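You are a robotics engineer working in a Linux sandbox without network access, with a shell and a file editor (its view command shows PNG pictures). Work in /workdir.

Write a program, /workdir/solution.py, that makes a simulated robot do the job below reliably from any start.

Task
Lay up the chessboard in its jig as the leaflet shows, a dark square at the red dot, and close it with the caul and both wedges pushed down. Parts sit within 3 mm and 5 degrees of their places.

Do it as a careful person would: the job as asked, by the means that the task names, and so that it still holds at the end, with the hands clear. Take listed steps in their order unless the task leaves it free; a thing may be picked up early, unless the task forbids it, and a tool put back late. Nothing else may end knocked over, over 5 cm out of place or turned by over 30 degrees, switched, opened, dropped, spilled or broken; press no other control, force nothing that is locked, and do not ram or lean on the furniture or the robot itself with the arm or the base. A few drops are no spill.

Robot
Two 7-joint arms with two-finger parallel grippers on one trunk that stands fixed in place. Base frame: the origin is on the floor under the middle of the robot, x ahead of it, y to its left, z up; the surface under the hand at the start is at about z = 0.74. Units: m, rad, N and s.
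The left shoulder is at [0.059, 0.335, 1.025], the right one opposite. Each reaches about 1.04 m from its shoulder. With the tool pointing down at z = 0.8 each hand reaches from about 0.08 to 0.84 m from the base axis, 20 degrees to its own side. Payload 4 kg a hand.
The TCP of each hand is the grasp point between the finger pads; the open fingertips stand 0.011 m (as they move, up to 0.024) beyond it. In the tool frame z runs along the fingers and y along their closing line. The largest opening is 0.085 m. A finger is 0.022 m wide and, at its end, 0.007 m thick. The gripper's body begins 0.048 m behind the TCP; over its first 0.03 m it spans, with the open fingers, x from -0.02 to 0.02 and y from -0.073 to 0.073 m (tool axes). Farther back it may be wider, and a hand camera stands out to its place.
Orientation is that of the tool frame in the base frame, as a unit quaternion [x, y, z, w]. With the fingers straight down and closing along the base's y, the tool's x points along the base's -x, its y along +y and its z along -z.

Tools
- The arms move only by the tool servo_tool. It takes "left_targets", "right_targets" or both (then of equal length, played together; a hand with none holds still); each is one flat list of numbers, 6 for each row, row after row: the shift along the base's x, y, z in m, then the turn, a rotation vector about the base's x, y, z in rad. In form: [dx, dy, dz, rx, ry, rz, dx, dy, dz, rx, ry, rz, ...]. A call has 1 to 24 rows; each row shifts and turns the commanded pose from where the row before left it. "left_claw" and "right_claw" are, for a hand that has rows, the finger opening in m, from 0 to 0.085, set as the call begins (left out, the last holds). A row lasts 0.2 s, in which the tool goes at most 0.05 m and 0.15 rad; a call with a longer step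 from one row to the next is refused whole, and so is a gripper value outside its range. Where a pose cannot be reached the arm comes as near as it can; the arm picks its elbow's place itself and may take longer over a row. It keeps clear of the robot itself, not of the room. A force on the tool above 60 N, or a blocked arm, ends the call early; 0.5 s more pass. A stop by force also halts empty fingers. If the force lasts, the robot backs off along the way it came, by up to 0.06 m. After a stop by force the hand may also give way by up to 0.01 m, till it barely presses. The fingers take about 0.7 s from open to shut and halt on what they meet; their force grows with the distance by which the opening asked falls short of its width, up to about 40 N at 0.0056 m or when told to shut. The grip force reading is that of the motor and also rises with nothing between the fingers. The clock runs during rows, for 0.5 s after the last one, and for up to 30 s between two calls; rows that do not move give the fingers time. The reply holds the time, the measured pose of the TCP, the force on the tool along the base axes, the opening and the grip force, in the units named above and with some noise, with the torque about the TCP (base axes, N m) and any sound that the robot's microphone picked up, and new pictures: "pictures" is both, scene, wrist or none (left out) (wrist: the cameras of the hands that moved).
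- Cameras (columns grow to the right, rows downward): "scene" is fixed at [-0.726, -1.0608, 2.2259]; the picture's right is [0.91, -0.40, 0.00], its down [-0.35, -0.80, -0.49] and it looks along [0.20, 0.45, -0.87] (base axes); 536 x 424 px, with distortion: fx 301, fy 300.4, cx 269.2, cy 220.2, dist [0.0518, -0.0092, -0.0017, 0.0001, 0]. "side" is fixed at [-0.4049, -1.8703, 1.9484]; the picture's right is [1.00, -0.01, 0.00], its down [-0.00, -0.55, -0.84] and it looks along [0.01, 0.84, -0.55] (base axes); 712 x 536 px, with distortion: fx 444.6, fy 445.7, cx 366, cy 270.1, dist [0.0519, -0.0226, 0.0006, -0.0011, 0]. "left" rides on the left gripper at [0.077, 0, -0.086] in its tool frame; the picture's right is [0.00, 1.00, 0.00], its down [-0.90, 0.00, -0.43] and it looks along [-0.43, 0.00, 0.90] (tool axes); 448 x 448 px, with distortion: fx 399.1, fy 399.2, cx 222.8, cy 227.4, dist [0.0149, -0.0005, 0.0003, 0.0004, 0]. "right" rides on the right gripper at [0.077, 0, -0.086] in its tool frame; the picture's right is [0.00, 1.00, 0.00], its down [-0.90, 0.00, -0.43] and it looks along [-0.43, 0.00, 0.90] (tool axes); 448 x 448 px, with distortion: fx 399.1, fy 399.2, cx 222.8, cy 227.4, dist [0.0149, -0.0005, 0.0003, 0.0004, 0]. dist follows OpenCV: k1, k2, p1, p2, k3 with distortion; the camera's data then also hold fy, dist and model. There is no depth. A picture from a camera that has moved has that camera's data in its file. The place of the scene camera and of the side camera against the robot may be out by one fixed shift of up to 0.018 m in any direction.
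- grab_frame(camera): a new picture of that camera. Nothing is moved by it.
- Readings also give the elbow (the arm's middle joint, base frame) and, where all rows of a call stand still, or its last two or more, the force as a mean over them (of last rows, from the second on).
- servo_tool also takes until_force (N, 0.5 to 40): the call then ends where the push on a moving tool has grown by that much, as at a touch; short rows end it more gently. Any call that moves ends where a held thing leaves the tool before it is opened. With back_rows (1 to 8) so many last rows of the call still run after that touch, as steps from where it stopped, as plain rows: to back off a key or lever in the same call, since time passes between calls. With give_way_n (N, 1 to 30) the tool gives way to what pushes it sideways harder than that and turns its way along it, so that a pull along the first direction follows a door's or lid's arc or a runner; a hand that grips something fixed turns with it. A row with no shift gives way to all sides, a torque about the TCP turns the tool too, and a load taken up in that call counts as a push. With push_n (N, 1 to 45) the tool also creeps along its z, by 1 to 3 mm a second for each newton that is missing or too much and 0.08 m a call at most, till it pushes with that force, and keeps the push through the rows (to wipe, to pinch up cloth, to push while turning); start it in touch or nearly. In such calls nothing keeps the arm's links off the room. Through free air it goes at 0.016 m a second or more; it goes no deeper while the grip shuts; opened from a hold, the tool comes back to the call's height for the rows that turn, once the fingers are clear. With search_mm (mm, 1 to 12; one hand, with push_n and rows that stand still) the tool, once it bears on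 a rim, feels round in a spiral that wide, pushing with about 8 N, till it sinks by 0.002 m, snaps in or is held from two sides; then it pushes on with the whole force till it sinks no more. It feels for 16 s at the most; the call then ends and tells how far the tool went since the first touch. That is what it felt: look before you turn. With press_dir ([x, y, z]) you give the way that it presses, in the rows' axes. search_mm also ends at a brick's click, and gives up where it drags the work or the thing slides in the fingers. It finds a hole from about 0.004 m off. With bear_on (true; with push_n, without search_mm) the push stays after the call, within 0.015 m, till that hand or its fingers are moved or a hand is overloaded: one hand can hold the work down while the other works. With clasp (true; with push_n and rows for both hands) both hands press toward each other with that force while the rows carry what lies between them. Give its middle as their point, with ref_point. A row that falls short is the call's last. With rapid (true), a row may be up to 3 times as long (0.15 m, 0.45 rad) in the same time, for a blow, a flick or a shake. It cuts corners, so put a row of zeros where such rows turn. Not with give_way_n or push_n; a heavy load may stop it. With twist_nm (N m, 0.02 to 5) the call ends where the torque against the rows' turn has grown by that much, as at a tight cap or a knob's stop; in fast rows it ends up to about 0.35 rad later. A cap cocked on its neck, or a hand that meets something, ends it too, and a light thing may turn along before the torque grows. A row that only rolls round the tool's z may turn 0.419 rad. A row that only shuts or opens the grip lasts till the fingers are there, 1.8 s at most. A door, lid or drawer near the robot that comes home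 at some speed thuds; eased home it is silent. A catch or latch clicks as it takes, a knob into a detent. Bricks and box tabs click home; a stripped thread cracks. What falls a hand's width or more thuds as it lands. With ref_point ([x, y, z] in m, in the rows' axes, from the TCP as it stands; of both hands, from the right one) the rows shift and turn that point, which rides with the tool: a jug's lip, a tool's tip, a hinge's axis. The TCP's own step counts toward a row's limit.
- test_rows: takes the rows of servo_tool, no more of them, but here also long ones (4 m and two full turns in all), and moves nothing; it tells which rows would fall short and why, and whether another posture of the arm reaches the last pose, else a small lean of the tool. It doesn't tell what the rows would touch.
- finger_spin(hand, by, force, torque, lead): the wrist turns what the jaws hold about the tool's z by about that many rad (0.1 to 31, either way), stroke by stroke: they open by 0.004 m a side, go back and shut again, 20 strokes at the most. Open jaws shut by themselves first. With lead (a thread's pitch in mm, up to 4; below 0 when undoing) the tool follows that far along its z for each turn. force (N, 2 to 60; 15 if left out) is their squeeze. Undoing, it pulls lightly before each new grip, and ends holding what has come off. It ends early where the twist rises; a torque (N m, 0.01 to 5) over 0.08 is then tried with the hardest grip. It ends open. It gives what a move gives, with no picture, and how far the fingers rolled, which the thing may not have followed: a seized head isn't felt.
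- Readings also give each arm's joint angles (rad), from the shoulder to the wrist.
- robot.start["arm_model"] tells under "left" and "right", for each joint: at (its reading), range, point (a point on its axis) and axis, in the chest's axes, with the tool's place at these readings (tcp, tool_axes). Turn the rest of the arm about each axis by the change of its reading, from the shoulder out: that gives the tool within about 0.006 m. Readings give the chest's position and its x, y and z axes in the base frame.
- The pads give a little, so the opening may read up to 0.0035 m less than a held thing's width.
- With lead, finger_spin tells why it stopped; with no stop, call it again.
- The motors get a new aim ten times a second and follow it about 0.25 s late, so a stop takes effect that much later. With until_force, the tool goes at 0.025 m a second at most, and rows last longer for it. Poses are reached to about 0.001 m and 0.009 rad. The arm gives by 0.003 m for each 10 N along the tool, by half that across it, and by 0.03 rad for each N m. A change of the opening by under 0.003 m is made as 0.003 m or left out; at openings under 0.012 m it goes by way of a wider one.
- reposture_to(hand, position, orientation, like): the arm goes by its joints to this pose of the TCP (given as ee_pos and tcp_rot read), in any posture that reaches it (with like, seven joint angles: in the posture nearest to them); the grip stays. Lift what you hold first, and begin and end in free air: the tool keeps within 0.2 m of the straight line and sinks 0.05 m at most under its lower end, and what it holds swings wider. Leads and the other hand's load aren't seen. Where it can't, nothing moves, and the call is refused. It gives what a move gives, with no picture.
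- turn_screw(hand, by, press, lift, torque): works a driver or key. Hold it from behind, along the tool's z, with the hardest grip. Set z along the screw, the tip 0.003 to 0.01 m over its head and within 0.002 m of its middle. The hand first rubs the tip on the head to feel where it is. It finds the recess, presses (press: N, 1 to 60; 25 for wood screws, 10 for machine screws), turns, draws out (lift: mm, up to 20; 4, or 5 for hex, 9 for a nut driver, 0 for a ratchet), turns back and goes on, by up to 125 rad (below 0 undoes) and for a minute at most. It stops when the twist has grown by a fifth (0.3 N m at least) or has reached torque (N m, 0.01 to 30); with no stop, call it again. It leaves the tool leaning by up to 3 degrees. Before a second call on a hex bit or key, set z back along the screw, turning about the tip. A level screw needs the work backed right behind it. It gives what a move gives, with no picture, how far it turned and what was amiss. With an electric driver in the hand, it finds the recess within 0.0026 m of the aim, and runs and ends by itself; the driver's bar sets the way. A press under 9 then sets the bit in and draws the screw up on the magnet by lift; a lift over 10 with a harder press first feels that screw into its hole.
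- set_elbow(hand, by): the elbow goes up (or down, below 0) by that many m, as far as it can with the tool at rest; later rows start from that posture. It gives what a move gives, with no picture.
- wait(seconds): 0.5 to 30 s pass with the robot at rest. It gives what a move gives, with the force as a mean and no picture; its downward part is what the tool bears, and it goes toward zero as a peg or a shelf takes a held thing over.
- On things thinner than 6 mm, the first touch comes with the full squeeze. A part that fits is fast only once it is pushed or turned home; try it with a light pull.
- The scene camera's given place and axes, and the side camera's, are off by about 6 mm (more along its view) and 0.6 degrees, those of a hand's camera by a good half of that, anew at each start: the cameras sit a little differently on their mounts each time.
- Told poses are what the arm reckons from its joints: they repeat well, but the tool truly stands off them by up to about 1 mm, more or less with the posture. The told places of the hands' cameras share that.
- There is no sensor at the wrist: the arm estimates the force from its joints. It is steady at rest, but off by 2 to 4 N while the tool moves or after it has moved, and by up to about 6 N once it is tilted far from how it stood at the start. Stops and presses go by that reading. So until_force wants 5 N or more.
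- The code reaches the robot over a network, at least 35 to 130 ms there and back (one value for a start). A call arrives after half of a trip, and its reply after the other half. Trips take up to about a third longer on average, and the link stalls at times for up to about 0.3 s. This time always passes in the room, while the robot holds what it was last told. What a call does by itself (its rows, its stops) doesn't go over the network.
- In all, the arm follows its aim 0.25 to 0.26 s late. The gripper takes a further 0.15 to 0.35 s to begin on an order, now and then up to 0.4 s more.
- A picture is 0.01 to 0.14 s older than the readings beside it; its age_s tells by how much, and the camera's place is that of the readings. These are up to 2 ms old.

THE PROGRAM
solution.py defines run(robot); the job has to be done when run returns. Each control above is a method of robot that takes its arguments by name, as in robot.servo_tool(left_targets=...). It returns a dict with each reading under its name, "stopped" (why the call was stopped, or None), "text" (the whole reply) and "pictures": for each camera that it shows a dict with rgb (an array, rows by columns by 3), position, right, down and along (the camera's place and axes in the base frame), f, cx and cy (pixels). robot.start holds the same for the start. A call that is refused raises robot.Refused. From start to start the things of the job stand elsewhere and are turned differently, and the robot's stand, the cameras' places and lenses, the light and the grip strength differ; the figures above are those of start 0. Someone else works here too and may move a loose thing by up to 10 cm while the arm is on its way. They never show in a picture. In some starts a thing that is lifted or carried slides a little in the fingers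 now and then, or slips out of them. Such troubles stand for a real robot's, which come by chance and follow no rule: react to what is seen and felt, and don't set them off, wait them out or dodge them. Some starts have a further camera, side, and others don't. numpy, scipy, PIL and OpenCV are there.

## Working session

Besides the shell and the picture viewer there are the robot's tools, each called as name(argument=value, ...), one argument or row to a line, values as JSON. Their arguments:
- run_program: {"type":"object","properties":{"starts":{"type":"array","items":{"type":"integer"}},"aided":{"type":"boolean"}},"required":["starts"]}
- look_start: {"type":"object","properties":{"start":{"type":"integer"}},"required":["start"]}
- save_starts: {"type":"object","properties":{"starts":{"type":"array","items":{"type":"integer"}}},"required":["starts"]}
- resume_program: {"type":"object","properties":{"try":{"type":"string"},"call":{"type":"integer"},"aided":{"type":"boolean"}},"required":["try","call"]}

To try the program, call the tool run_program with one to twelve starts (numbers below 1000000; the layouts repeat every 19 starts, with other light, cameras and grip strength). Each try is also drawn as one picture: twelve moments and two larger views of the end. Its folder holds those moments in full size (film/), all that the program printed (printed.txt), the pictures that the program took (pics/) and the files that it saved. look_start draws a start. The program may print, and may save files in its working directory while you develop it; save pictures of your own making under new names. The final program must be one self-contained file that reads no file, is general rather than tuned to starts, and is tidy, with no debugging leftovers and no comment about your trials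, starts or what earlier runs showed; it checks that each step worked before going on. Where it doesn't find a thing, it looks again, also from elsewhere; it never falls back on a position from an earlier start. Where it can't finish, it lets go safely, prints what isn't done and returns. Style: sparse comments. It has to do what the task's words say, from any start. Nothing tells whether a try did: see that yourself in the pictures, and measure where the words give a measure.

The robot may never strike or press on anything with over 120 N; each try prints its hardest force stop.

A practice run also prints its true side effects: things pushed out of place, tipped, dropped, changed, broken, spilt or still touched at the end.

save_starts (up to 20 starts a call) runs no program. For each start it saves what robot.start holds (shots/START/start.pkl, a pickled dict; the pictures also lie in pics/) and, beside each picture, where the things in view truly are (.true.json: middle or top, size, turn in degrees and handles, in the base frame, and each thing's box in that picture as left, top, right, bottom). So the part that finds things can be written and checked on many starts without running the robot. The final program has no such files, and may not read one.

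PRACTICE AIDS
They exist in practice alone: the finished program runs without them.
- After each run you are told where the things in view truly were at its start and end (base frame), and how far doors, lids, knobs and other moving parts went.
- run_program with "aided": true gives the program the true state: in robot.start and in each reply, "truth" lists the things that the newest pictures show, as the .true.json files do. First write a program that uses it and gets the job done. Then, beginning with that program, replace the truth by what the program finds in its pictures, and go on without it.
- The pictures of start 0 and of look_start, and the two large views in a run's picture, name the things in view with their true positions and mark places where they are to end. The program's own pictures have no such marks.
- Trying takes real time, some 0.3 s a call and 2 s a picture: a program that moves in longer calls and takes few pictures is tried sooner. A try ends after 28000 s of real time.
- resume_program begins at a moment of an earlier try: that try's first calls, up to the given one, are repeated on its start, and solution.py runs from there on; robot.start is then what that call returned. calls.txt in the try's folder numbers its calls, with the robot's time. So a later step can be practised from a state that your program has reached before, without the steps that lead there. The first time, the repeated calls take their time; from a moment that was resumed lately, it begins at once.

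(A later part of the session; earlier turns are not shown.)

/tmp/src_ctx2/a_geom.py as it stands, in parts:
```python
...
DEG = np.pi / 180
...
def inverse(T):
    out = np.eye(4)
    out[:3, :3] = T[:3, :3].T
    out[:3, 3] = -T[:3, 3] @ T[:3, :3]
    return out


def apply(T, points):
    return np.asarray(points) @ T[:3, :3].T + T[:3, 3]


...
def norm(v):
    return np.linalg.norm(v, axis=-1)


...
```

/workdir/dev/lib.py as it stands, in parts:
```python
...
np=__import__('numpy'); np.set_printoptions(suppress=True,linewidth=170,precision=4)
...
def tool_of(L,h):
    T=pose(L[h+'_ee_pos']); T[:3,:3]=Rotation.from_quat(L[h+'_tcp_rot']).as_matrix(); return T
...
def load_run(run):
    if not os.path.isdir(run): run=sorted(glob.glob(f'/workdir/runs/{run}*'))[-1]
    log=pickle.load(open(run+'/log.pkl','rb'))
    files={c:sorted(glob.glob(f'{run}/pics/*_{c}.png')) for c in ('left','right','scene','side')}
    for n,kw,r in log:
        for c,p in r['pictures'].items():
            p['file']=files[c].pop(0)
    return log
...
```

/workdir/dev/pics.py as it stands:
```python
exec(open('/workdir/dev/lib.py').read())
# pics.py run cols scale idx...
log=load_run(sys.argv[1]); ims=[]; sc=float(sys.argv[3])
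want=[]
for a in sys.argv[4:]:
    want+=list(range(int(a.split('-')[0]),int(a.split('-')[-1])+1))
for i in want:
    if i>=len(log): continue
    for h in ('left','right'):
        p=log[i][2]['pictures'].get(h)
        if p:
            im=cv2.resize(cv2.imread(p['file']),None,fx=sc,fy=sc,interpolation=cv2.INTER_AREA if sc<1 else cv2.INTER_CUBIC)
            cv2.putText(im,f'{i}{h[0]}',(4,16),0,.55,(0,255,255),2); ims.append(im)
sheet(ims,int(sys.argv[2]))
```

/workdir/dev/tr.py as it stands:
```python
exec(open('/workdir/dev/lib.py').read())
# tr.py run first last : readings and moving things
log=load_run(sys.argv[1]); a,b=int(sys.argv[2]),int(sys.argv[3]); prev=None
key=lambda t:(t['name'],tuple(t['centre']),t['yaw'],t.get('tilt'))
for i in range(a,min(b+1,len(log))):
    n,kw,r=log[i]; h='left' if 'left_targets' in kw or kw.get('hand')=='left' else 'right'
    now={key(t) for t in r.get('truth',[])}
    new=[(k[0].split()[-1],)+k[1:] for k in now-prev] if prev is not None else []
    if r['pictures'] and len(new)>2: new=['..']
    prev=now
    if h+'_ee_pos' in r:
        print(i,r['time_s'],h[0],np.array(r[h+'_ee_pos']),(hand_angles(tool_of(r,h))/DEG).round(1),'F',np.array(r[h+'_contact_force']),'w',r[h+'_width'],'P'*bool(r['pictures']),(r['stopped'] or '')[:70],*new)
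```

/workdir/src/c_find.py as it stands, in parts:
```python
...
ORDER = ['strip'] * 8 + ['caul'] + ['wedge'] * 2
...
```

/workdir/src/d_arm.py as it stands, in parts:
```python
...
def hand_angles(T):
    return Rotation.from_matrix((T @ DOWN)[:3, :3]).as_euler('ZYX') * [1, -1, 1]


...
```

run_program(
  starts=[1,2,3,4,5,6],
  aided=true,
)

```text
start 1: the program ran to its end; ended at 859 s after 378 calls; force stops 0; side effects: none; picture: runs/015_start1/film.png
truly, at the start (base frame, m): checkered strip middle [0.572, 0.094, 0.749], turned 78.0 degrees; checkered strip middle [0.786, 0.148, 0.749], turned -84.0 degrees; checkered strip middle [0.588, 0.257, 0.749], turned 69.0 degrees; checkered strip middle [0.718, 0.405, 0.749], turned 96.0 degrees; checkered strip middle [0.651, -0.29, 0.749], turned 92.0 degrees; checkered strip middle [0.435, -0.179, 0.749], turned -173.0 degrees; checkered strip middle [0.619, -0.376, 0.749], turned -95.0 degrees; checkered strip middle [0.54, -0.447, 0.749], turned -95.0 degrees; red caul middle [0.426, 0.217, 0.755], turned 168.0 degrees; cherry wedge middle [0.521, -0.534, 0.761], turned -60.0 degrees; cherry wedge middle [0.844, -0.467, 0.761], turned -69.0 degrees
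truly, at the end (base frame, m): checkered strip middle [0.604, -0.094, 0.761], turned 90.0 degrees; checkered strip middle [0.604, -0.118, 0.761], turned -90.0 degrees; checkered strip middle [0.605, -0.142, 0.761], turned 90.0 degrees; checkered strip middle [0.605, -0.07, 0.761], turned -90.0 degrees; checkered strip middle [0.605, 0.002, 0.761], turned 90.0 degrees; checkered strip middle [0.605, -0.046, 0.761], turned 90.0 degrees; checkered strip middle [0.605, -0.022, 0.761], turned -90.0 degrees; checkered strip middle [0.605, 0.026, 0.761], turned -90.0 degrees; red caul middle [0.604, -0.162, 0.767], turned 90.0 degrees; cherry wedge middle [0.657, -0.181, 0.773], turned -90.0 degrees; cherry wedge middle [0.554, -0.182, 0.773], turned -90.0 degrees; pointed oak bar middle [0.545, 0.499, 0.749], turned 1.0 degrees; pointed oak bar middle [0.545, 0.546, 0.749], turned 5.0 degrees; pointed oak bar middle [0.545, 0.593, 0.749], turned -2.0 degrees; pointed oak bar middle [0.66, 0.499, 0.749], turned 3.0 degrees; pointed oak bar middle [0.545, 0.64, 0.749], turned 5.0 degrees
[106] SETBACK the strip has moved
[318] NOT IN
[319] SETBACK the wedge has slid in the hand
cpu 93 s, calls 379

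start 2: the program ran to its end; ended at 853 s after 382 calls; force stops 0; side effects: none; picture: runs/015_start2/film.png
truly, at the start (base frame, m): checkered strip middle [0.618, 0.167, 0.749], turned -92.0 degrees; checkered strip middle [0.635, 0.214, 0.749], turned -90.0 degrees; checkered strip middle [0.652, 0.265, 0.749], turned 90.0 degrees; checkered strip middle [0.665, 0.351, 0.749], turned -62.0 degrees; checkered strip middle [0.603, -0.228, 0.749], turned 88.0 degrees; checkered strip middle [0.403, -0.08, 0.749], turned -11.0 degrees; checkered strip middle [0.457, -0.484, 0.749], turned 95.0 degrees; checkered strip middle [0.515, -0.42, 0.749], turned 90.0 degrees; red caul middle [0.46, 0.412, 0.755], turned 109.0 degrees; cherry wedge middle [0.432, -0.217, 0.761], turned 165.0 degrees; cherry wedge middle [0.678, -0.316, 0.761], turned -52.0 degrees
truly, at the end (base frame, m): checkered strip middle [0.605, 0.004, 0.761], turned 90.0 degrees; checkered strip middle [0.605, -0.02, 0.761], turned -90.0 degrees; checkered strip middle [0.605, 0.028, 0.761], turned -90.0 degrees; checkered strip middle [0.605, -0.092, 0.761], turned 90.0 degrees; checkered strip middle [0.604, 0.052, 0.761], turned 90.0 degrees; checkered strip middle [0.605, -0.068, 0.761], turned -90.0 degrees; checkered strip middle [0.605, -0.044, 0.761], turned 90.0 degrees; checkered strip middle [0.606, 0.076, 0.761], turned -90.0 degrees; red caul middle [0.605, -0.113, 0.767], turned -90.0 degrees; cherry wedge middle [0.553, -0.131, 0.773], turned -90.0 degrees; cherry wedge middle [0.657, -0.131, 0.773], turned -90.0 degrees; pointed oak bar middle [0.545, 0.549, 0.749], turned 1.0 degrees; pointed oak bar middle [0.545, 0.596, 0.749], turned 5.0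 degrees; pointed oak bar middle [0.545, 0.643, 0.749], turned -2.0 degrees; pointed oak bar middle [0.66, 0.549, 0.749], turned 3.0 degrees; pointed oak bar middle [0.66, 0.596, 0.749], turned -5.0 degrees
[16] SETBACK the right hand fell short
[43] SETBACK the strip has moved
[253] SETBACK stopped in row 3 (left hand): the held thing left the tool; the commanded pose is now the measur
[295] SETBACK stopped in row 5 (left hand): the held thing left the tool; the commanded pose is now the measur
cpu 87 s, calls 383

start 3: the program ran to its end; ended at 811 s after 354 calls; force stops 0; side effects: none; picture: runs/015_start3/film.png
truly, at the start (base frame, m): checkered strip middle [0.644, 0.151, 0.749], turned -96.0 degrees; checkered strip middle [0.632, 0.211, 0.749], turned -84.0 degrees; checkered strip middle [0.623, 0.269, 0.749], turned 85.0 degrees; checkered strip middle [0.538, 0.347, 0.749], turned -93.0 degrees; checkered strip middle [0.572, -0.222, 0.749], turned 94.0 degrees; checkered strip middle [0.445, 0.015, 0.749], turned 179.0 degrees; checkered strip middle [0.608, -0.321, 0.749], turned -101.0 degrees; checkered strip middle [0.63, -0.435, 0.749], turned -78.0 degrees; red caul middle [0.572, 0.423, 0.755], turned -111.0 degrees; cherry wedge middle [0.487, -0.428, 0.761], turned -101.0 degrees; cherry wedge middle [0.753, -0.542, 0.761], turned -24.0 degrees; pointed oak bar middle [0.545, 0.549, 0.749], turned 1.0 degrees
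truly, at the end (base frame, m): checkered strip middle [0.604, 0.052, 0.761], turned 90.0 degrees; checkered strip middle [0.604, 0.004, 0.761], turned 90.0 degrees; checkered strip middle [0.604, 0.028, 0.761], turned -90.0 degrees; checkered strip middle [0.605, -0.092, 0.761], turned 90.0 degrees; checkered strip middle [0.605, -0.044, 0.761], turned 90.0 degrees; checkered strip middle [0.605, 0.076, 0.761], turned -90.0 degrees; checkered strip middle [0.605, -0.068, 0.761], turned -90.0 degrees; checkered strip middle [0.606, -0.02, 0.761], turned -90.0 degrees; red caul middle [0.604, -0.112, 0.767], turned -90.0 degrees; cherry wedge middle [0.553, -0.131, 0.773], turned -90.0 degrees; cherry wedge middle [0.657, -0.131, 0.773], turned -90.0 degrees; pointed oak bar middle [0.545, 0.549, 0.749], turned 1.0 degrees; pointed oak bar middle [0.545, 0.596, 0.749], turned 5.0 degrees; pointed oak bar middle [0.545, 0.643, 0.749], turned -2.0 degrees; pointed oak bar middle [0.66, 0.549, 0.749], turned 3.0 degrees; pointed oak bar middle [0.66, 0.596, 0.749], turned -5.0 degrees
[14] SETBACK the right hand fell short
[39] SETBACK the left hand fell short
[261] SETBACK the caul is not as it was
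[313] STAGING wedge [ 0.4447 -0.4278  0.7503] [ 0.51   -0.24    0.8103]
[314] SETBACK the wedge is not as it was
cpu 93 s, calls 355

start 4: the program ran to its end; ended at 1951 s after 891 calls; force stops 0; side effects: none; picture: runs/015_start4/film.png
truly, at the start (base frame, m): checkered strip middle [0.496, -0.085, 0.749], turned -164.0 degrees; checkered strip middle [0.649, 0.12, 0.749], turned -71.0 degrees; checkered strip middle [0.576, 0.196, 0.749], turned 93.0 degrees; checkered strip middle [0.754, 0.416, 0.749], turned 79.0 degrees; checkered strip middle [0.64, -0.276, 0.749], turned -91.0 degrees; checkered strip middle [0.64, -0.335, 0.749], turned 90.0 degrees; checkered strip middle [0.659, -0.383, 0.749], turned -91.0 degrees; checkered strip middle [0.802, -0.524, 0.749], turned -148.0 degrees; red caul middle [0.492, 0.296, 0.755], turned 96.0 degrees; cherry wedge middle [0.512, -0.392, 0.761], turned 115.0 degrees; cherry wedge middle [0.628, -0.477, 0.761], turned 139.0 degrees
truly, at the end (base frame, m): checkered strip middle [0.655, -0.046, 0.761], turned 90.0 degrees; checkered strip middle [0.655, -0.118, 0.761], turned -90.0 degrees; checkered strip middle [0.655, -0.07, 0.761], turned -90.0 degrees; checkered strip middle [0.655, -0.094, 0.761], turned 90.0 degrees; checkered strip middle [0.656, -0.022, 0.761], turned -90.0 degrees; checkered strip middle [0.655, 0.026, 0.761], turned -90.0 degrees; checkered strip middle [0.655, 0.002, 0.761], turned 90.0 degrees; checkered strip middle [0.655, -0.142, 0.761], turned 90.0 degrees; red caul middle [0.654, -0.162, 0.767], turned -90.0 degrees; cherry wedge middle [0.707, -0.181, 0.773], turned -90.0 degrees; cherry wedge middle [0.6, -0.27, 0.747], turned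 -90.0 degrees; pointed oak bar middle [0.595, 0.499, 0.749], turned 1.0 degrees; pointed oak bar middle [0.595, 0.546, 0.749], turned 5.0 degrees; pointed oak bar middle [0.595, 0.593, 0.749], turned -2.0 degrees; pointed oak bar middle [0.595, 0.64, 0.749], turned 5.0 degrees; pointed oak bar middle [0.71, 0.499, 0.749], turned 3.0 degrees
STAGING wedge [ 0.5407 -0.2698  0.7458] [ 0.63   -0.2666  0.8063]
[493] STAGING wedge [ 0.6305 -0.2702  0.7466] [ 0.54   -0.2666  0.8063]
[503] STAGING wedge [ 0.5405 -0.2694  0.7466] [ 0.63   -0.2666  0.8063]
[516] STAGING wedge [ 0.6296 -0.2704  0.7466] [ 0.54   -0.2666  0.8063]
[529] STAGING wedge [ 0.5409 -0.2701  0.7466] [ 0.63   -0.2666  0.8063]
[540] STAGING wedge [ 0.6301 -0.2702  0.7466] [ 0.54   -0.2666  0.8063]
[550] STAGING wedge [ 0.541  -0.2694  0.7466] [ 0.63   -0.2666  0.8063]
[560] STAGING wedge [ 0.631  -0.2696  0.7462] [ 0.54   -0.2666  0.8063]
[573] STAGING wedge [ 0.541  -0.2692  0.7457] [ 0.63   -0.2666  0.8063]
[586] STAGING wedge [ 0.6297 -0.2712  0.7456] [ 0.54   -0.2666  0.8063]
[598] STAGING wedge [ 0.5408 -0.2708  0.7466] [ 0.63   -0.2666  0.8063]
[611] STAGING wedge [ 0.6305 -0.2706  0.7466] [ 0.54   -0.2666  0.8063]
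[622] STAGING wedge [ 0.5407 -0.2699  0.7468] [ 0.63   -0.2666  0.8063]
[635] STAGING wedge [ 0.6303 -0.2705  0.7466] [ 0.54   -0.2666  0.8063]
[646] STAGING wedge [ 0.5408 -0.2697  0.7463] [ 0.63   -0.2666  0.8063]
[656] STAGING wedge [ 0.6307 -0.2702  0.7466] [ 0.54   -0.2666  0.8063]
[669] STAGING wedge [ 0.5399 -0.2696  0.7462] [ 0.63   -0.2666  0.8063]
[679] STAGING wedge [ 0.6311 -0.2701  0.7462] [ 0.57   -0.2666  0.8063]
[692] STAGING wedge [ 0.5708 -0.2697  0.7466] [ 0.48   -0.2666  0.8063]
[705] STAGING wedge [ 0.4804 -0.2695  0.7466] [ 0.57   -0.2666  0.8063]
[718] STAGING wedge [ 0.57   -0.2702  0.7463] [ 0.48   -0.2666  0.8063]
[728] STAGING wedge [ 0.4805 -0.2698  0.7466] [ 0.57   -0.2666  0.8063]
[741] STAGING wedge [ 0.5702 -0.2696  0.7466] [ 0.48   -0.2666  0.8063]
[754] STAGING wedge [ 0.4797 -0.2701  0.7467] [ 0.57   -0.2666  0.8063]
[764] STAGING wedge [ 0.5702 -0.27    0.7466] [ 0.48   -0.2666  0.8063]
[777] STAGING wedge [ 0.4805 -0.2708  0.7465] [ 0.57   -0.2666  0.8063]
[787] STAGING wedge [ 0.5706 -0.2699  0.7466] [ 0.48   -0.2666  0.8063]
[800] STAGING wedge [ 0.4805 -0.271   0.7471] [ 0.57   -0.2666  0.8063]
[813] STAGING wedge [ 0.57   -0.2701  0.7474] [ 0.48   -0.2666  0.8063]
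[826] STAGING wedge [ 0.4802 -0.2703  0.747 ] [ 0.57   -0.2666  0.8063]
[836] STAGING wedge [ 0.5713 -0.2697  0.747 ] [ 0.51   -0.2666  0.8063]
[849] STAGING wedge [ 0.5107 -0.2692  0.7466] [ 0.6    -0.2666  0.8063]
[859] STAGING wedge [ 0.6008 -0.2705  0.7466] [ 0.51   -0.2666  0.8063]
[872] STAGING wedge [ 0.5104 -0.2697  0.7469] [ 0.6    -0.2666  0.8063]
Not done: None; still to lay: wedge.
cpu 272 s, calls 892

start 5: the program ran to its end; ended at 793 s after 348 calls; force stops 0; side effects: none; picture: runs/015_start5/film.png
truly, at the start (base frame, m): checkered strip middle [0.623, 0.248, 0.749], turned -90.0 degrees; checkered strip middle [0.458, 0.51, 0.749], turned -91.0 degrees; checkered strip middle [0.486, 0.359, 0.749], turned -87.0 degrees; checkered strip middle [0.749, 0.332, 0.749], turned -112.0 degrees; checkered strip middle [0.541, -0.129, 0.749], turned 88.0 degrees; checkered strip middle [0.568, -0.186, 0.749], turned 98.0 degrees; checkered strip middle [0.644, -0.245, 0.749], turned 89.0 degrees; checkered strip middle [0.583, -0.316, 0.749], turned -88.0 degrees; red caul middle [0.713, 0.479, 0.755], turned -95.0 degrees; cherry wedge middle [0.403, -0.209, 0.761], turned 5.0 degrees; cherry wedge middle [0.537, -0.402, 0.761], turned 84.0 degrees
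truly, at the end (base frame, m): checkered strip middle [0.605, 0.176, 0.761], turned -90.0 degrees; checkered strip middle [0.605, 0.08, 0.761], turned -90.0 degrees; checkered strip middle [0.605, 0.152, 0.761], turned 90.0 degrees; checkered strip middle [0.605, 0.128, 0.761], turned -90.0 degrees; checkered strip middle [0.605, 0.032, 0.761], turned -90.0 degrees; checkered strip middle [0.605, 0.008, 0.761], turned 90.0 degrees; checkered strip middle [0.606, 0.056, 0.761], turned 90.0 degrees; checkered strip middle [0.606, 0.104, 0.761], turned 90.0 degrees; red caul middle [0.604, -0.012, 0.767], turned 90.0 degrees; cherry wedge middle [0.553, -0.031, 0.773], turned -91.0 degrees; cherry wedge middle [0.657, -0.031, 0.773], turned -90.0 degrees; pointed oak bar middle [0.545, 0.649, 0.749], turned 1.0 degrees; pointed oak bar middle [0.545, 0.696, 0.749], turned 5.0 degrees; pointed oak bar middle [0.66, 0.649, 0.749], turned 3.0 degrees; pointed oak bar middle [0.545, 0.743, 0.749], turned -2.0 degrees
[293] SETBACK no wedge was found
cpu 86 s, calls 349

start 6: the program ran to its end; ended at 927 s after 403 calls; force stops 0; side effects: none; picture: runs/015_start6/film.png
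truly, at the start (base frame, m): checkered strip middle [0.694, 0.158, 0.749], turned -85.0 degrees; checkered strip middle [0.605, 0.217, 0.749], turned -88.0 degrees; checkered strip middle [0.642, 0.273, 0.749], turned 85.0 degrees; checkered strip middle [0.776, 0.351, 0.749], turned -96.0 degrees; checkered strip middle [0.487, -0.218, 0.749], turned -169.0 degrees; checkered strip middle [0.764, -0.262, 0.749], turned -79.0 degrees; checkered strip middle [0.598, -0.329, 0.749], turned -13.0 degrees; checkered strip middle [0.879, -0.384, 0.749], turned -111.0 degrees; red caul middle [0.732, 0.444, 0.755], turned 73.0 degrees; cherry wedge middle [0.39, -0.441, 0.761], turned 117.0 degrees; cherry wedge middle [0.678, -0.352, 0.761], turned -164.0 degrees; leaflet middle [0.924, 0.058, 0.873], turned -95.0 degrees
truly, at the end (base frame, m): checkered strip middle [0.655, 0.076, 0.761], turned -90.0 degrees; checkered strip middle [0.654, 0.004, 0.761], turned 90.0 degrees; checkered strip middle [0.655, 0.052, 0.761], turned 90.0 degrees; checkered strip middle [0.655, -0.068, 0.761], turned -90.0 degrees; checkered strip middle [0.655, -0.02, 0.761], turned -90.0 degrees; checkered strip middle [0.655, -0.044, 0.761], turned 90.0 degrees; checkered strip middle [0.656, 0.028, 0.761], turned -90.0 degrees; checkered strip middle [0.655, -0.092, 0.761], turned 90.0 degrees; red caul middle [0.654, -0.112, 0.767], turned 90.0 degrees; cherry wedge middle [0.54, -0.238, 0.75], turned 90.0 degrees; cherry wedge middle [0.707, -0.131, 0.773], turned -90.0 degrees; pointed oak bar middle [0.595, 0.549, 0.749], turned 1.0 degrees; pointed oak bar middle [0.595, 0.596, 0.749], turned 5.0 degrees; pointed oak bar middle [0.595, 0.643, 0.749], turned -2.0 degrees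; pointed oak bar middle [0.71, 0.549, 0.749], turned 3.0 degrees; pointed oak bar middle [0.595, 0.69, 0.749], turned 5.0 degrees
[56] SETBACK stopped in row 4 (left hand): the held thing left the tool; the commanded pose is now the measure
[92] SETBACK the right hand fell short
[238] STAGING strip [ 0.8792 -0.3827  0.749 ] [ 0.549  -0.24    0.8114]
[317] SETBACK stopped in row 11 (right hand): the held thing left the tool; the commanded pose is now the meas
[332] SETBACK stopped in row 6 (right hand): the held thing left the tool; the commanded pose is now the measu
[362] STAGING wedge [ 0.3984 -0.3752  0.7503] [ 0.54   -0.24    0.8103]
[378] SETBACK the wedge is not as it was
[396] SETBACK the wedge has moved
Not done: the wedge has moved; still to lay: wedge, wedge.
cpu 103 s, calls 404
```

```bash
cd /workdir; head -12 runs/015_start4/printed.txt | cut -c1-130; python dev/tr.py 015_start2 250 254 | cut -c1-230;  python dev/tr.py 015_start2 292 296 | cut -c1-230; python dev/tr.py 015_start6 54 57 | cut -c1-230; python dev/tr.py 015_start6 315 318 | cut -c1-230; python dev/tr.py 015_start6 330 333 | cut -c1-230; python - <<'E'
exec(open('/workdir/dev/lib.py').read())
for run,i in (('015_start2',16),('015_start3',14),('015_start3',39),('015_start6',92)):
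    log=load_run(run); n,kw,r=log[i]; h='left' if 'left_targets' in kw else 'right'
    print(run,i,n,np.array(kw[h+'_targets']).reshape(-1,6).sum(0),len(kw[h+'_targets'])//6, log[i-1][2][h+'_ee_pos'],r[h+'_ee_pos'],(hand_angles(tool_of(r,h))/DEG).round(1),r[h+'_joint angles'])
    print([l for l in r['text'].splitlines() if ':' not in l[:26] or 'short' in l])
E
```

```text
[55] SETBACK the strip has moved
[190] SETBACK the strip is not in its place
[228] STAGING strip [ 0.8029 -0.5235  0.749 ] [ 0.561  -0.27    0.8114]
[331] SETBACK stopped in row 15 (right hand): the held thing left the tool; the commanded pose is now the meas
[336] STAGING wedge [ 0.6456 -0.3653  0.7466] [ 0.57   -0.2666  0.8063]
[349] STAGING wedge [ 0.5698 -0.2698  0.747 ] [ 0.48   -0.2666  0.8063]
[362] STAGING wedge [ 0.4809 -0.2694  0.7465] [ 0.57   -0.2666  0.8063]
[374] STAGING wedge [ 0.5702 -0.2697  0.7467] [ 0.48   -0.2666  0.8063]
[387] STAGING wedge [ 0.4803 -0.2705  0.7471] [ 0.57   -0.2666  0.8063]
[397] STAGING wedge [ 0.5711 -0.2693  0.7466] [ 0.51   -0.2666  0.8063]
[410] STAGING wedge [ 0.5101 -0.2705  0.7467] [ 0.6    -0.2666  0.8063]
[423] STAGING wedge [ 0.6004 -0.2698  0.7462] [ 0.51   -0.2666  0.8063]
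250 570.3 l [0.6646 0.3511 0.7738] [-152.3   -0.2    0.1] F [-1.   1.2 -0.3] w 0.0239  
251 575.8 l [0.5945 0.0122 0.8328] [55.4 -0.1  0.1] F [-0.6  0.2  0.2] w 0.0239   ('leaflet', (0.877, -0.068, 0.873), -85.0, 0) ('strip', (0.594, 0.011, 0.808), 145.0, 0)
252 578.4 l [ 0.568  -0.1109  0.8346] [-0.1 -0.1 -0. ] F [-1.  -1.  -0.2] w 0.0239 P  ('strip', (0.567, -0.111, 0.81), 90.0, 0)
253 579.7 l [ 0.6071 -0.1103  0.8172] [0.3 3.1 0.3] F [-1.7  0.   0.6] w 0.0  stopped in row 3 (left hand): the held thing left the tool; the comman ('strip', (0.592, -0.107, 0.767), 93.0, 4)
254 580.8 r [ 0.4794 -0.4596  1.0901] [180.  -22.   -0.1] F [-0.4 -1.2 -0.4] w 0.0851  
292 659.7 l [0.482  0.4177 0.7841] [-161.1    0.1    0.1] F [-1.   0.9  1.1] w 0.03  
293 660.7 l [0.4829 0.4194 0.7855] [-161.1    0.     0.1] F [-1.3  0.8  0.1] w 0.03  
294 662.9 l [0.4828 0.4194 0.7854] [-161.1    0.1    0.1] F [-1.4  0.8  0.1] w 0.016   ('caul', (0.46, 0.411, 0.755), 109.0, 0)
295 664.5 l [0.4886 0.371  0.8409] [-179.5   -0.1   -0.2] F [-1.6  0.   0.5] w 0.0  stopped in row 5 (left hand): the held thing left the tool; the comman ('caul', (0.461, 0.401, 0.755), 104.0, 0)
296 665.6 r [ 0.4803 -0.4599  1.0901] [-179.7  -21.9    0.2] F [ 1.3  0.3 -0.3] w 0.0851  
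54 164.2 l [0.6061 0.2175 0.7731] [-178.1   -0.1    0.1] F [-0.8  0.3 -0.5] w 0.038  
55 166.2 l [0.6061 0.2178 0.7732] [-178.1   -0.1    0.1] F [-0.9  0.  -0.1] w 0.024   ('strip', (0.605, 0.218, 0.749), -88.0, 0)
56 167.4 l [0.6067 0.2071 0.8297] [170.9  -0.1  -0. ] F [1.2 1.3 0.5] w 0.0  stopped in row 4 (left hand): the held thing left the tool; the comman
57 168.5 r [ 0.4791 -0.4571  1.0911] [-179.9  -21.9    0. ] F [ 0.   1.3 -0.9] w 0.0852  
315 694.0 r [ 0.3909 -0.4376  0.7916] [-63.1  -0.1  -0.1] F [ 0.1  0.6 -1.5] w 0.044  
316 696.2 r [ 0.3909 -0.4376  0.7918] [-63.1  -0.3  -0. ] F [-0.7  0.3 -0.6] w 0.03   ('wedge', (0.391, -0.44, 0.761), 117.0, 0)
317 698.9 r [ 0.4785 -0.3494  0.848 ] [-120.5   -0.1   -0.1] F [-1.8  0.5 -1.8] w 0.0  stopped in row 11 (right hand): the held thing left the tool; the comm ('wedge', (0.398, -0.376, 0.75), -81.0, 90)
318 700.0 r [ 0.4785 -0.3495  0.848 ] [-120.3   -0.2   -0. ] F [-1.9  0.2 -1.6] w 0.0   ('wedge', (0.398, -0.376, 0.75), 115.0, 90)
330 726.2 r [ 0.6763 -0.3511  0.7917] [15.5  0.2  0.1] F [-1.1 -0.2 -1.6] w 0.0444  
331 728.3 r [ 0.6763 -0.3516  0.7918] [15.5  0.1 -0.4] F [ 0.3  1.5 -1.4] w 0.03   ('wedge', (0.678, -0.352, 0.761), -165.0, 0)
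332 730.0 r [ 0.685  -0.2887  0.8482] [36.1 -0.2 -0.2] F [-1.  -0.1  0.1] w 0.0 P stopped in row 6 (right hand): the held thing left the tool; the comma ('leaflet', (0.924, 0.058, 0.873), -95.0, 0) ('wedge', (0.681, -0.333, 0.761)
333 731.0 r [ 0.685  -0.2886  0.8483] [36.  -0.1 -0.1] F [-0.3  0.3 -0.6] w 0.0  
015_start2 16 servo_tool [-0.1215 -0.4788  0.163   0.2447 -0.2447 -1.5707] 17 [0.5987, 0.0208, 0.9265] [0.4766, -0.4581, 1.089] [-179.9  -22.    -0.2] [-1.354, 0.138, -1.059, 1.721, -0.003, 0.988, 0.326]
["right joints allow a turn about the tool's z of: [3.491, -3.84]"]
015_start3 14 servo_tool [-0.0188  0.0188  0.      0.      0.      1.8602] 17 [0.5755, -0.0491, 0.9274] [0.5557, -0.0304, 0.9276] [ 0.2 -0.1  0.2] [0.066, 1.049, -1.267, 1.138, 0.97, 1.543, 2.03]
["right joints allow a turn about the tool's z of: [6.109, -1.047]"]
015_start3 39 servo_tool [-0.1596 -0.0002 -0.0789  0.      0.     -0.0161] 8 [0.6084, 0.0175, 0.9285] [0.4483, 0.0182, 0.8501] [-90.6   0.1   0.1] [0.527, 0.668, -0.234, 1.604, 0.187, 0.89, -2.389]
["left joints allow a turn about the tool's z of: [6.283, -1.745]"]
015_start6 92 servo_tool [ 0.    0.   -0.05  0.    0.    0.  ] 3 [0.5966, -0.3252, 0.8493] [0.5965, -0.3251, 0.7996] [77.4 -0.2 -0. ] [0.052, 0.799, 0.077, 1.499, -0.072, 0.846, -1.742]
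["right joints allow a turn about the tool's z of: [1.92, -5.585]"]
```

```bash
cd /workdir; cat > dev/said.sh <<'E'
#!/bin/bash
# said.sh run first last
awk -F'[][]' -v a=$2 -v b=$3 '$2>=a && $2<=b && !/review/' /workdir/runs/$1*/said.txt | cut -c1-${4:-170}
E
chmod +x dev/said.sh; dev/said.sh 015_start1 300 335; python dev/tr.py 015_start1 309 320 | cut -c1-200; echo; dev/said.sh 015_start3 255 320; echo; dev/said.sh 015_start4 178 200;python dev/tr.py 015_start4 184 190 | cut -c1-200; echo; dev/said.sh 015_start5 0 25;  dev/said.sh 015_start5 290 310; echo; dev/said.sh 015_start6 355 400
```

```text
[301] confirmed wedge [-1.3 -0.4 -0. ] by right [-161.  -22.   -0.]
[303] stays 0.62 0.86 [ 0.4  0.3 -0. ]
[310] in hand 0.71 0.77 [-6.1 -0.5  1.7] [ 0.3 -7.6 -0. ]
[310] jig [ 0.5  0.2 -0.2  0.9] 0.97
[316] against [ 0.3  0.6 -0. ] [ 0.4 -0.2  2.5]
[318] down [-0.8 -0.9 15. ] [-1.5 -0.7  4.5]
[318] NOT IN
[319] in hand 0.68 0.74 [-3.5  0.2 -2. ] [  0.2 -12.7  -0. ]
[319] jig [-0.   0.1 -0.   0.7] 0.97
[319] SETBACK the wedge has slid in the hand
[323] in hand 0.69 0.75 [-0.2  0.   0.1] [ 0.1 -0.4 -0. ]
309 688.9 r [ 0.5853 -0.1944  0.8598] [ -7.  -22.3   0.3] F [-1.1 -0.9  1.9] w 0.0207  
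310 690.1 r [ 0.5735 -0.182   0.8599] [  0.3 -22.1   0.3] F [ 0.  -0.7  1.8] w 0.0207 P  ('wedge', (0.565, -0.182, 0.823), 91.0, 0)
311 691.4 r [ 0.5535 -0.1825  0.8526] [  0.2 -17.9   0.3] F [-0.1 -0.4  2.3] w 0.0207   ('wedge', (0.547, -0.182, 0.815), 91.0, 4)
312 692.4 r [ 0.5534 -0.1834  0.8524] [ -0.1 -17.2   0.7] F [-0.1 -0.3  2.5] w 0.0207   ('wedge', (0.548, -0.183, 0.815), 90.0, 5)
313 693.4 r [ 0.5534 -0.1833  0.8519] [  0.2 -17.9   0.3] F [-0.4  0.   2.5] w 0.0207   ('wedge', (0.547, -0.183, 0.814), 91.0, 4)
314 694.4 r [ 0.5523 -0.183   0.8521] [  0.1 -17.4   0.1] F [ 0.3 -0.3  2.2] w 0.0207   ('wedge', (0.546, -0.183, 0.814), 91.0, 4)
315 696.0 r [ 0.5524 -0.1829  0.8324] [  0.1 -17.4   0.1] F [ 0.6 -0.2  2.8] w 0.0207   ('wedge', (0.547, -0.183, 0.795), 91.0, 4)
316 697.8 r [ 0.5493 -0.1826  0.8322] [  0.1 -17.4   0.1] F [ 0.4 -0.2  2.5] w 0.0207   ('wedge', (0.543, -0.182, 0.794), 91.0, 4)
317 700.0 r [ 0.5621 -0.1831  0.8306] [ -0.2 -29.4  -0.2] F [-2.1 -1.7  6.9] w 0.0207   ('wedge', (0.548, -0.183, 0.795), 91.0, 8)
318 701.8 r [ 0.5625 -0.1825  0.8304] [ -0.2 -29.5  -0.2] F [-1.5 -0.7  4.5] w 0.0207  stopped in row 6 (right hand): the force on the tool changed by as muc ('wedge', (0.549, -0.182, 0.795), 90.0, 8)
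319 703.0 r [ 0.5726 -0.1831  0.8597] [  0.1 -21.7   0.4] F [-1.1 -0.8  2.6] w 0.0207 P  ('wedge', (0.564, -0.183, 0.822), 91.0, 0)
320 704.3 r [ 0.5724 -0.1828  0.8592] [  0.1 -21.8   0.4] F [-1.4 -0.8  2.3] w 0.0207   ('wedge', (0.564, -0.182, 0.822), 91.0, 0)

[257] poked True [-0.5 25.3  1.3] [ 0.7 -5.3 -0.2]
[260] lies [-0.1  0.   0.   0.2]
[261] confirmed caul None by left [-22.   0.  -0.]
[261] SETBACK the caul is not as it was
[266] stock 8 [('w', [753, -542, 761]), ('w', [445, -428, 750]), ('c', [649, 410, 755])]
[267] confirmed caul [ 0.1  0.  -0. ] by left [-21.  -0.   0.]
[269] stays 0.99 0.95 [ 0.2 -0.2 -0. ]
[275] in hand 0.77 0.78 [ 0.  -0.6  1.9] [ 0.2 -0.8 -0.1]
[275] jig [-0.3 -0.1 -0.  -0. ] 0.91
[281] against [0.9 0.4 0.3] [ 2.3 -1.8 -0.4]
[284] down [-0.7 -1.5 -4.8] [-1.1 -5.9  5.6]
[287] lies [ 0.2 -0.2 -1.5  0.7]
[290] confirmed wedge [-0.1  0.2 -0. ] by right [156. -11.  -0.]
[292] stays 1.0 0.72 [-0.2 -0.3 -0. ]
[298] in hand 0.38 0.59 [-1.2 -1.   1.9] [-0.4  1.4  0. ]
[298] jig [-0.2 -0.3  0.3 -0.7] 0.83
[301] against [ 1.   0.8 -0.5] [ 2.9 -0.6 -0.5]
[304] down [ 0.2  0.8 -5.6] [-1.7 -1.2  5.4]
[307] lies [ 0.   1.3 -2.6  0.5]
[310] poked True [-0.2  1.3 -4. ] [-1.3 -1.2  1.8]
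[313] lies [ 0.7  1.  -0.   0.5]
[313] STAGING wedge [ 0.4447 -0.4278  0.7503] [ 0.51   -0.24    0.8103]
[314] confirmed wedge None by right [172.  -0.  -0.]
[314] SETBACK the wedge is not as it was
[319] stock 10 [('w', [488, -428, 761])]
[320] confirmed wedge [ 0.1 -0.2  0. ] by right [79. -0.  0.]

[178] against [ 0.9 -0.2  0.4] [ 1.8 -1.   1.9]
[181] down [-0.4 -0.6 -2.9] [-1.2 -1.1  3.1]
[184] lies [ -0.7 -17.5  -0.1   0.3]
[187] poked True [-0.2 24.2  0.3] [-0.5 -3.   2.4]
[190] lies [-24.2   0.3   0.8 179.9]
[190] SETBACK the strip is not in its place
[195] stock 5 [('s', [803, -523, 749]), ('s', [715, 165, 749]), ('w', [628, -477, 761]), ('w', [513, -392, 761]), ('c', [494, 297, 755]), ('s', [655, -93, 762])]
[198] poked True [ 0.  7. -0.] [ 0.8 -3.7  0.9]
184 443.3 l [ 0.6379 -0.1116  0.8592] [-0.1 11.1  0.2] F [ 0.6 -0.5  1.2] w 0.0853 P 
185 446.8 l [ 0.6468 -0.1431  0.8116] [ 0.2 21.9 -0.3] F [-0.1 -1.5  1.6] w 0.0  
186 448.9 l [ 0.6469 -0.1424  0.7809] [ 0.2 21.9 -0.3] F [-0.2 -0.3  3.1] w 0.0  
187 452.8 l [ 0.6463 -0.1183  0.7816] [ 0.  22.  -0.7] F [-0.5 -3.   2.4] w 0.0  stopped in row 16 (left hand): the force on the tool changed by as muc ('strip', (0.654, -0.094, 0.761), 90.0, 1)
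188 454.4 l [ 0.6471 -0.1254  0.7803] [-0.2 22.3 -0.1] F [-0.3 -0.5  1.7] w 0.0   ('strip', (0.655, -0.094, 0.761), 90.0, 0)
189 456.0 l [ 0.647  -0.1256  0.8113] [-0.2 22.3 -0.2] F [-0.7 -1.6  2. ] w 0.0  
190 457.1 l [ 0.6468 -0.1257  0.857 ] [ 0.3 21.9 -0.2] F [-0.1 -1.   1.9] w 0.0853 P 

[15] calibrated right 0.94 [0.6045 0.1879 0.74  ]
[21] calibrated left 0.97 [0.6053 0.1867 0.74  ]
[21] found 11 dark end 0
[23] confirmed strip [-0.1 -0.2  0. ] by left [-0. -0. -0.]
[25] stays 1.0 0.96 [ 0.1 -0.  -0. ]
[290] poked True [ 0.6  0.  -5.1] [ 2.1 -2.5  0.9]
[293] lies [0.2 0.8 0.  1.7]
[293] SETBACK no wedge was found
[310] stock 10 [('w', [403, -210, 761])]

[355] lies [-0.6  0.7 -1.3  0.4]
[359] poked True [ 2.  -0.6 -3.6] [-0.1  1.4  1.1]
[362] lies [0.6 1.2 0.  0.4]
[362] STAGING wedge [ 0.3984 -0.3752  0.7503] [ 0.54   -0.24    0.8103]
[365] confirmed wedge [0.7 0.1 0. ] by right [7. 0. 0.]
[367] stays 0.96 0.93 [0.1 0.3 0. ]
[376] lies [ -62.2 -106.6  -22.7   90. ]
[378] confirmed wedge [-0.6  0.2 -3.7] by right [ 90. -45.   0.]
[378] SETBACK the wedge is not as it was
[393] stock 8 [('w', [540, -238, 747]), ('c', [655, -111, 766]), ('w', [709, -129, 761])]
[394] confirmed wedge [-1.1  4.9  0. ] by right [90.  0.  0.]
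[396] stays 0.53 0.71 [0.1 2.6 0. ]
[396] SETBACK the wedge has moved
```

```bash
cd /workdir; cat > dev/slides.py <<'E'
exec(open('/workdir/dev/lib.py').read())
# true motion of held things in the tool frame
for run in sorted(glob.glob('/workdir/runs/%s*'%sys.argv[1])):
    log=load_run(run); ref={}; out=[]
    for i,(n,kw,r) in enumerate(log):
        for h in ('left','right'):
            if h+'_width' not in r: continue
            w=r[h+'_width']
            if r[h+'_finger_force']>20 and w>0.008:
                T=tool_of(r,h); c=[t for t in r.get('truth',[]) if norm(np.array(t['centre'])-T[:3,3])<0.09 and t['name'].split()[-1] in ORDER]
                if not c: continue
                loc=[apply(inverse(T),t['centre']) for t in c]
                k=min(range(len(c)),key=lambda k:norm(loc[k]-ref[h][0]) if h in ref else abs(loc[k][1]))
                tilt=c[k]['tilt']
                if h not in ref: ref[h]=(loc[k],tilt,hand_angles(T)[1]/DEG)
                d=(loc[k]-ref[h][0])*1000; dt=abs(tilt-ref[h][1])-abs(hand_angles(T)[1]/DEG-ref[h][2])
                if norm(d)>2.8 or dt>2.5:
                    out.append((i,c[k]['name'].split()[-1],d.round().astype(int).tolist(),int(round(dt)))); ref[h]=(loc[k],tilt,hand_angles(T)[1]/DEG)
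            else: ref.pop(h,None)
    print(run[14:],out)
E
python dev/slides.py 015; grep -h "in hand" runs/015*/said.txt | awk '$4<0.7' | head -30; grep -h review runs/015_start6/said.txt | tail -4
```

```text
015_start1 [(282, 'wedge', [0, 0, -1], 11), (287, 'wedge', [0, 0, 1], 12), (355, 'wedge', [0, 0, 0], 12), (359, 'wedge', [0, 0, 0], 12)]
015_start2 [(116, 'strip', [1, 0, 3], 0), (201, 'strip', [-1, -1, 3], 0), (309, 'caul', [1, -1, 2], 3), (330, 'wedge', [-1, 0, 0], 12), (336, 'wedge', [0, 0, 0], 12), (357, 'wedge', [1, 1, -1], 9), (363, 'wedge', [-1, -1, 1], 9)]
015_start3 [(299, 'wedge', [0, 0, 0], 10), (302, 'wedge', [0, 1, 0], 11), (327, 'wedge', [0, 0, -1], 13), (333, 'wedge', [0, -1, 0], 13)]
015_start4 [(94, 'strip', [0, 0, 4], 0), (305, 'wedge', [0, 0, 0], 11), (311, 'wedge', [0, 0, 0], 12)]
015_start5 [(276, 'wedge', [2, -1, 0], 11), (282, 'wedge', [0, 0, 0], 11), (321, 'wedge', [0, -2, 0], 13), (327, 'wedge', [0, 0, 0], 12)]
015_start6 [(71, 'strip', [0, -1, 3], 0), (293, 'caul', [1, 1, 3], 2), (344, 'wedge', [1, 0, 0], 11), (350, 'wedge', [-1, 0, -1], 11)]
[319] in hand 0.68 0.74 [-3.5  0.2 -2. ] [  0.2 -12.7  -0. ]
[323] in hand 0.69 0.75 [-0.2  0.   0.1] [ 0.1 -0.4 -0. ]
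[354] in hand 0.67 0.91 [ 1.6 -0.7  1.1] [0.2 0.2 0. ]
[329] in hand 0.69 0.85 [-0.   1.5  1.4] [ 0.3 -0.4  0. ]
[356] in hand 0.39 0.58 [ 0.1 -0.3  2.2] [-0.6  4.4  0.1]
[298] in hand 0.38 0.59 [-1.2 -1.   1.9] [-0.4  1.4  0. ]
[275] in hand 0.65 0.85 [-0.7  0.   1. ] [-0.3  1.   0. ]
[343] in hand 0.68 0.85 [-0.5  0.2  1.3] [0.  0.4 0. ]
[393] review [ 1.  -0.6 -0.   0. ] 1.0 0.92
[393] review [ 0.8 -0.5  0.   0. ] 0.98 0.9
[393] review [ 0.4 -0.4  0.   0.1] 0.97 0.9
[393] review [ 0.1 -0.4 -0.   0.1] 0.58 0.74
```

```bash
cd /workdir; grep -h review runs/015*/said.txt | awk '$NF<0.75 || $(NF-1)<0.65' | head -20; grep -h "review" runs/015_start6/said.txt | grep -v "^\[393" | tail -4;  python dev/pics.py 015_start6 5 0.8 365 367 372-383; cp view/a.png view/b.png; python dev/pics.py 015_start3 5 0.8 290 292 298 307 313 314 319 320
```

```text
[329] review [-1.   0.6  0.   0.1] 1.0 0.51
[376] review [-0.8  0.8 -0.   0.1] 1.0 0.57
[376] review [-0.8  0.5 -0.   0. ] 0.9 0.72
[61] review [-0.6  0.6  0.   0.1] 0.99 0.73
[383] review [ 0.3 -0.3 -0.   0.5] 1.0 0.48
[393] review [ 0.1 -0.4 -0.   0.1] 0.58 0.74
[383] review [ 1.  -0.7 -0.   0.1] 1.0 0.87
[383] review [ 0.7 -0.7 -0.   0.1] 0.99 0.89
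[383] review [ 0.2 -0.5 -0.   0.2] 0.93 0.88
[383] review [ 0.3 -0.3 -0.   0.5] 1.0 0.48
```

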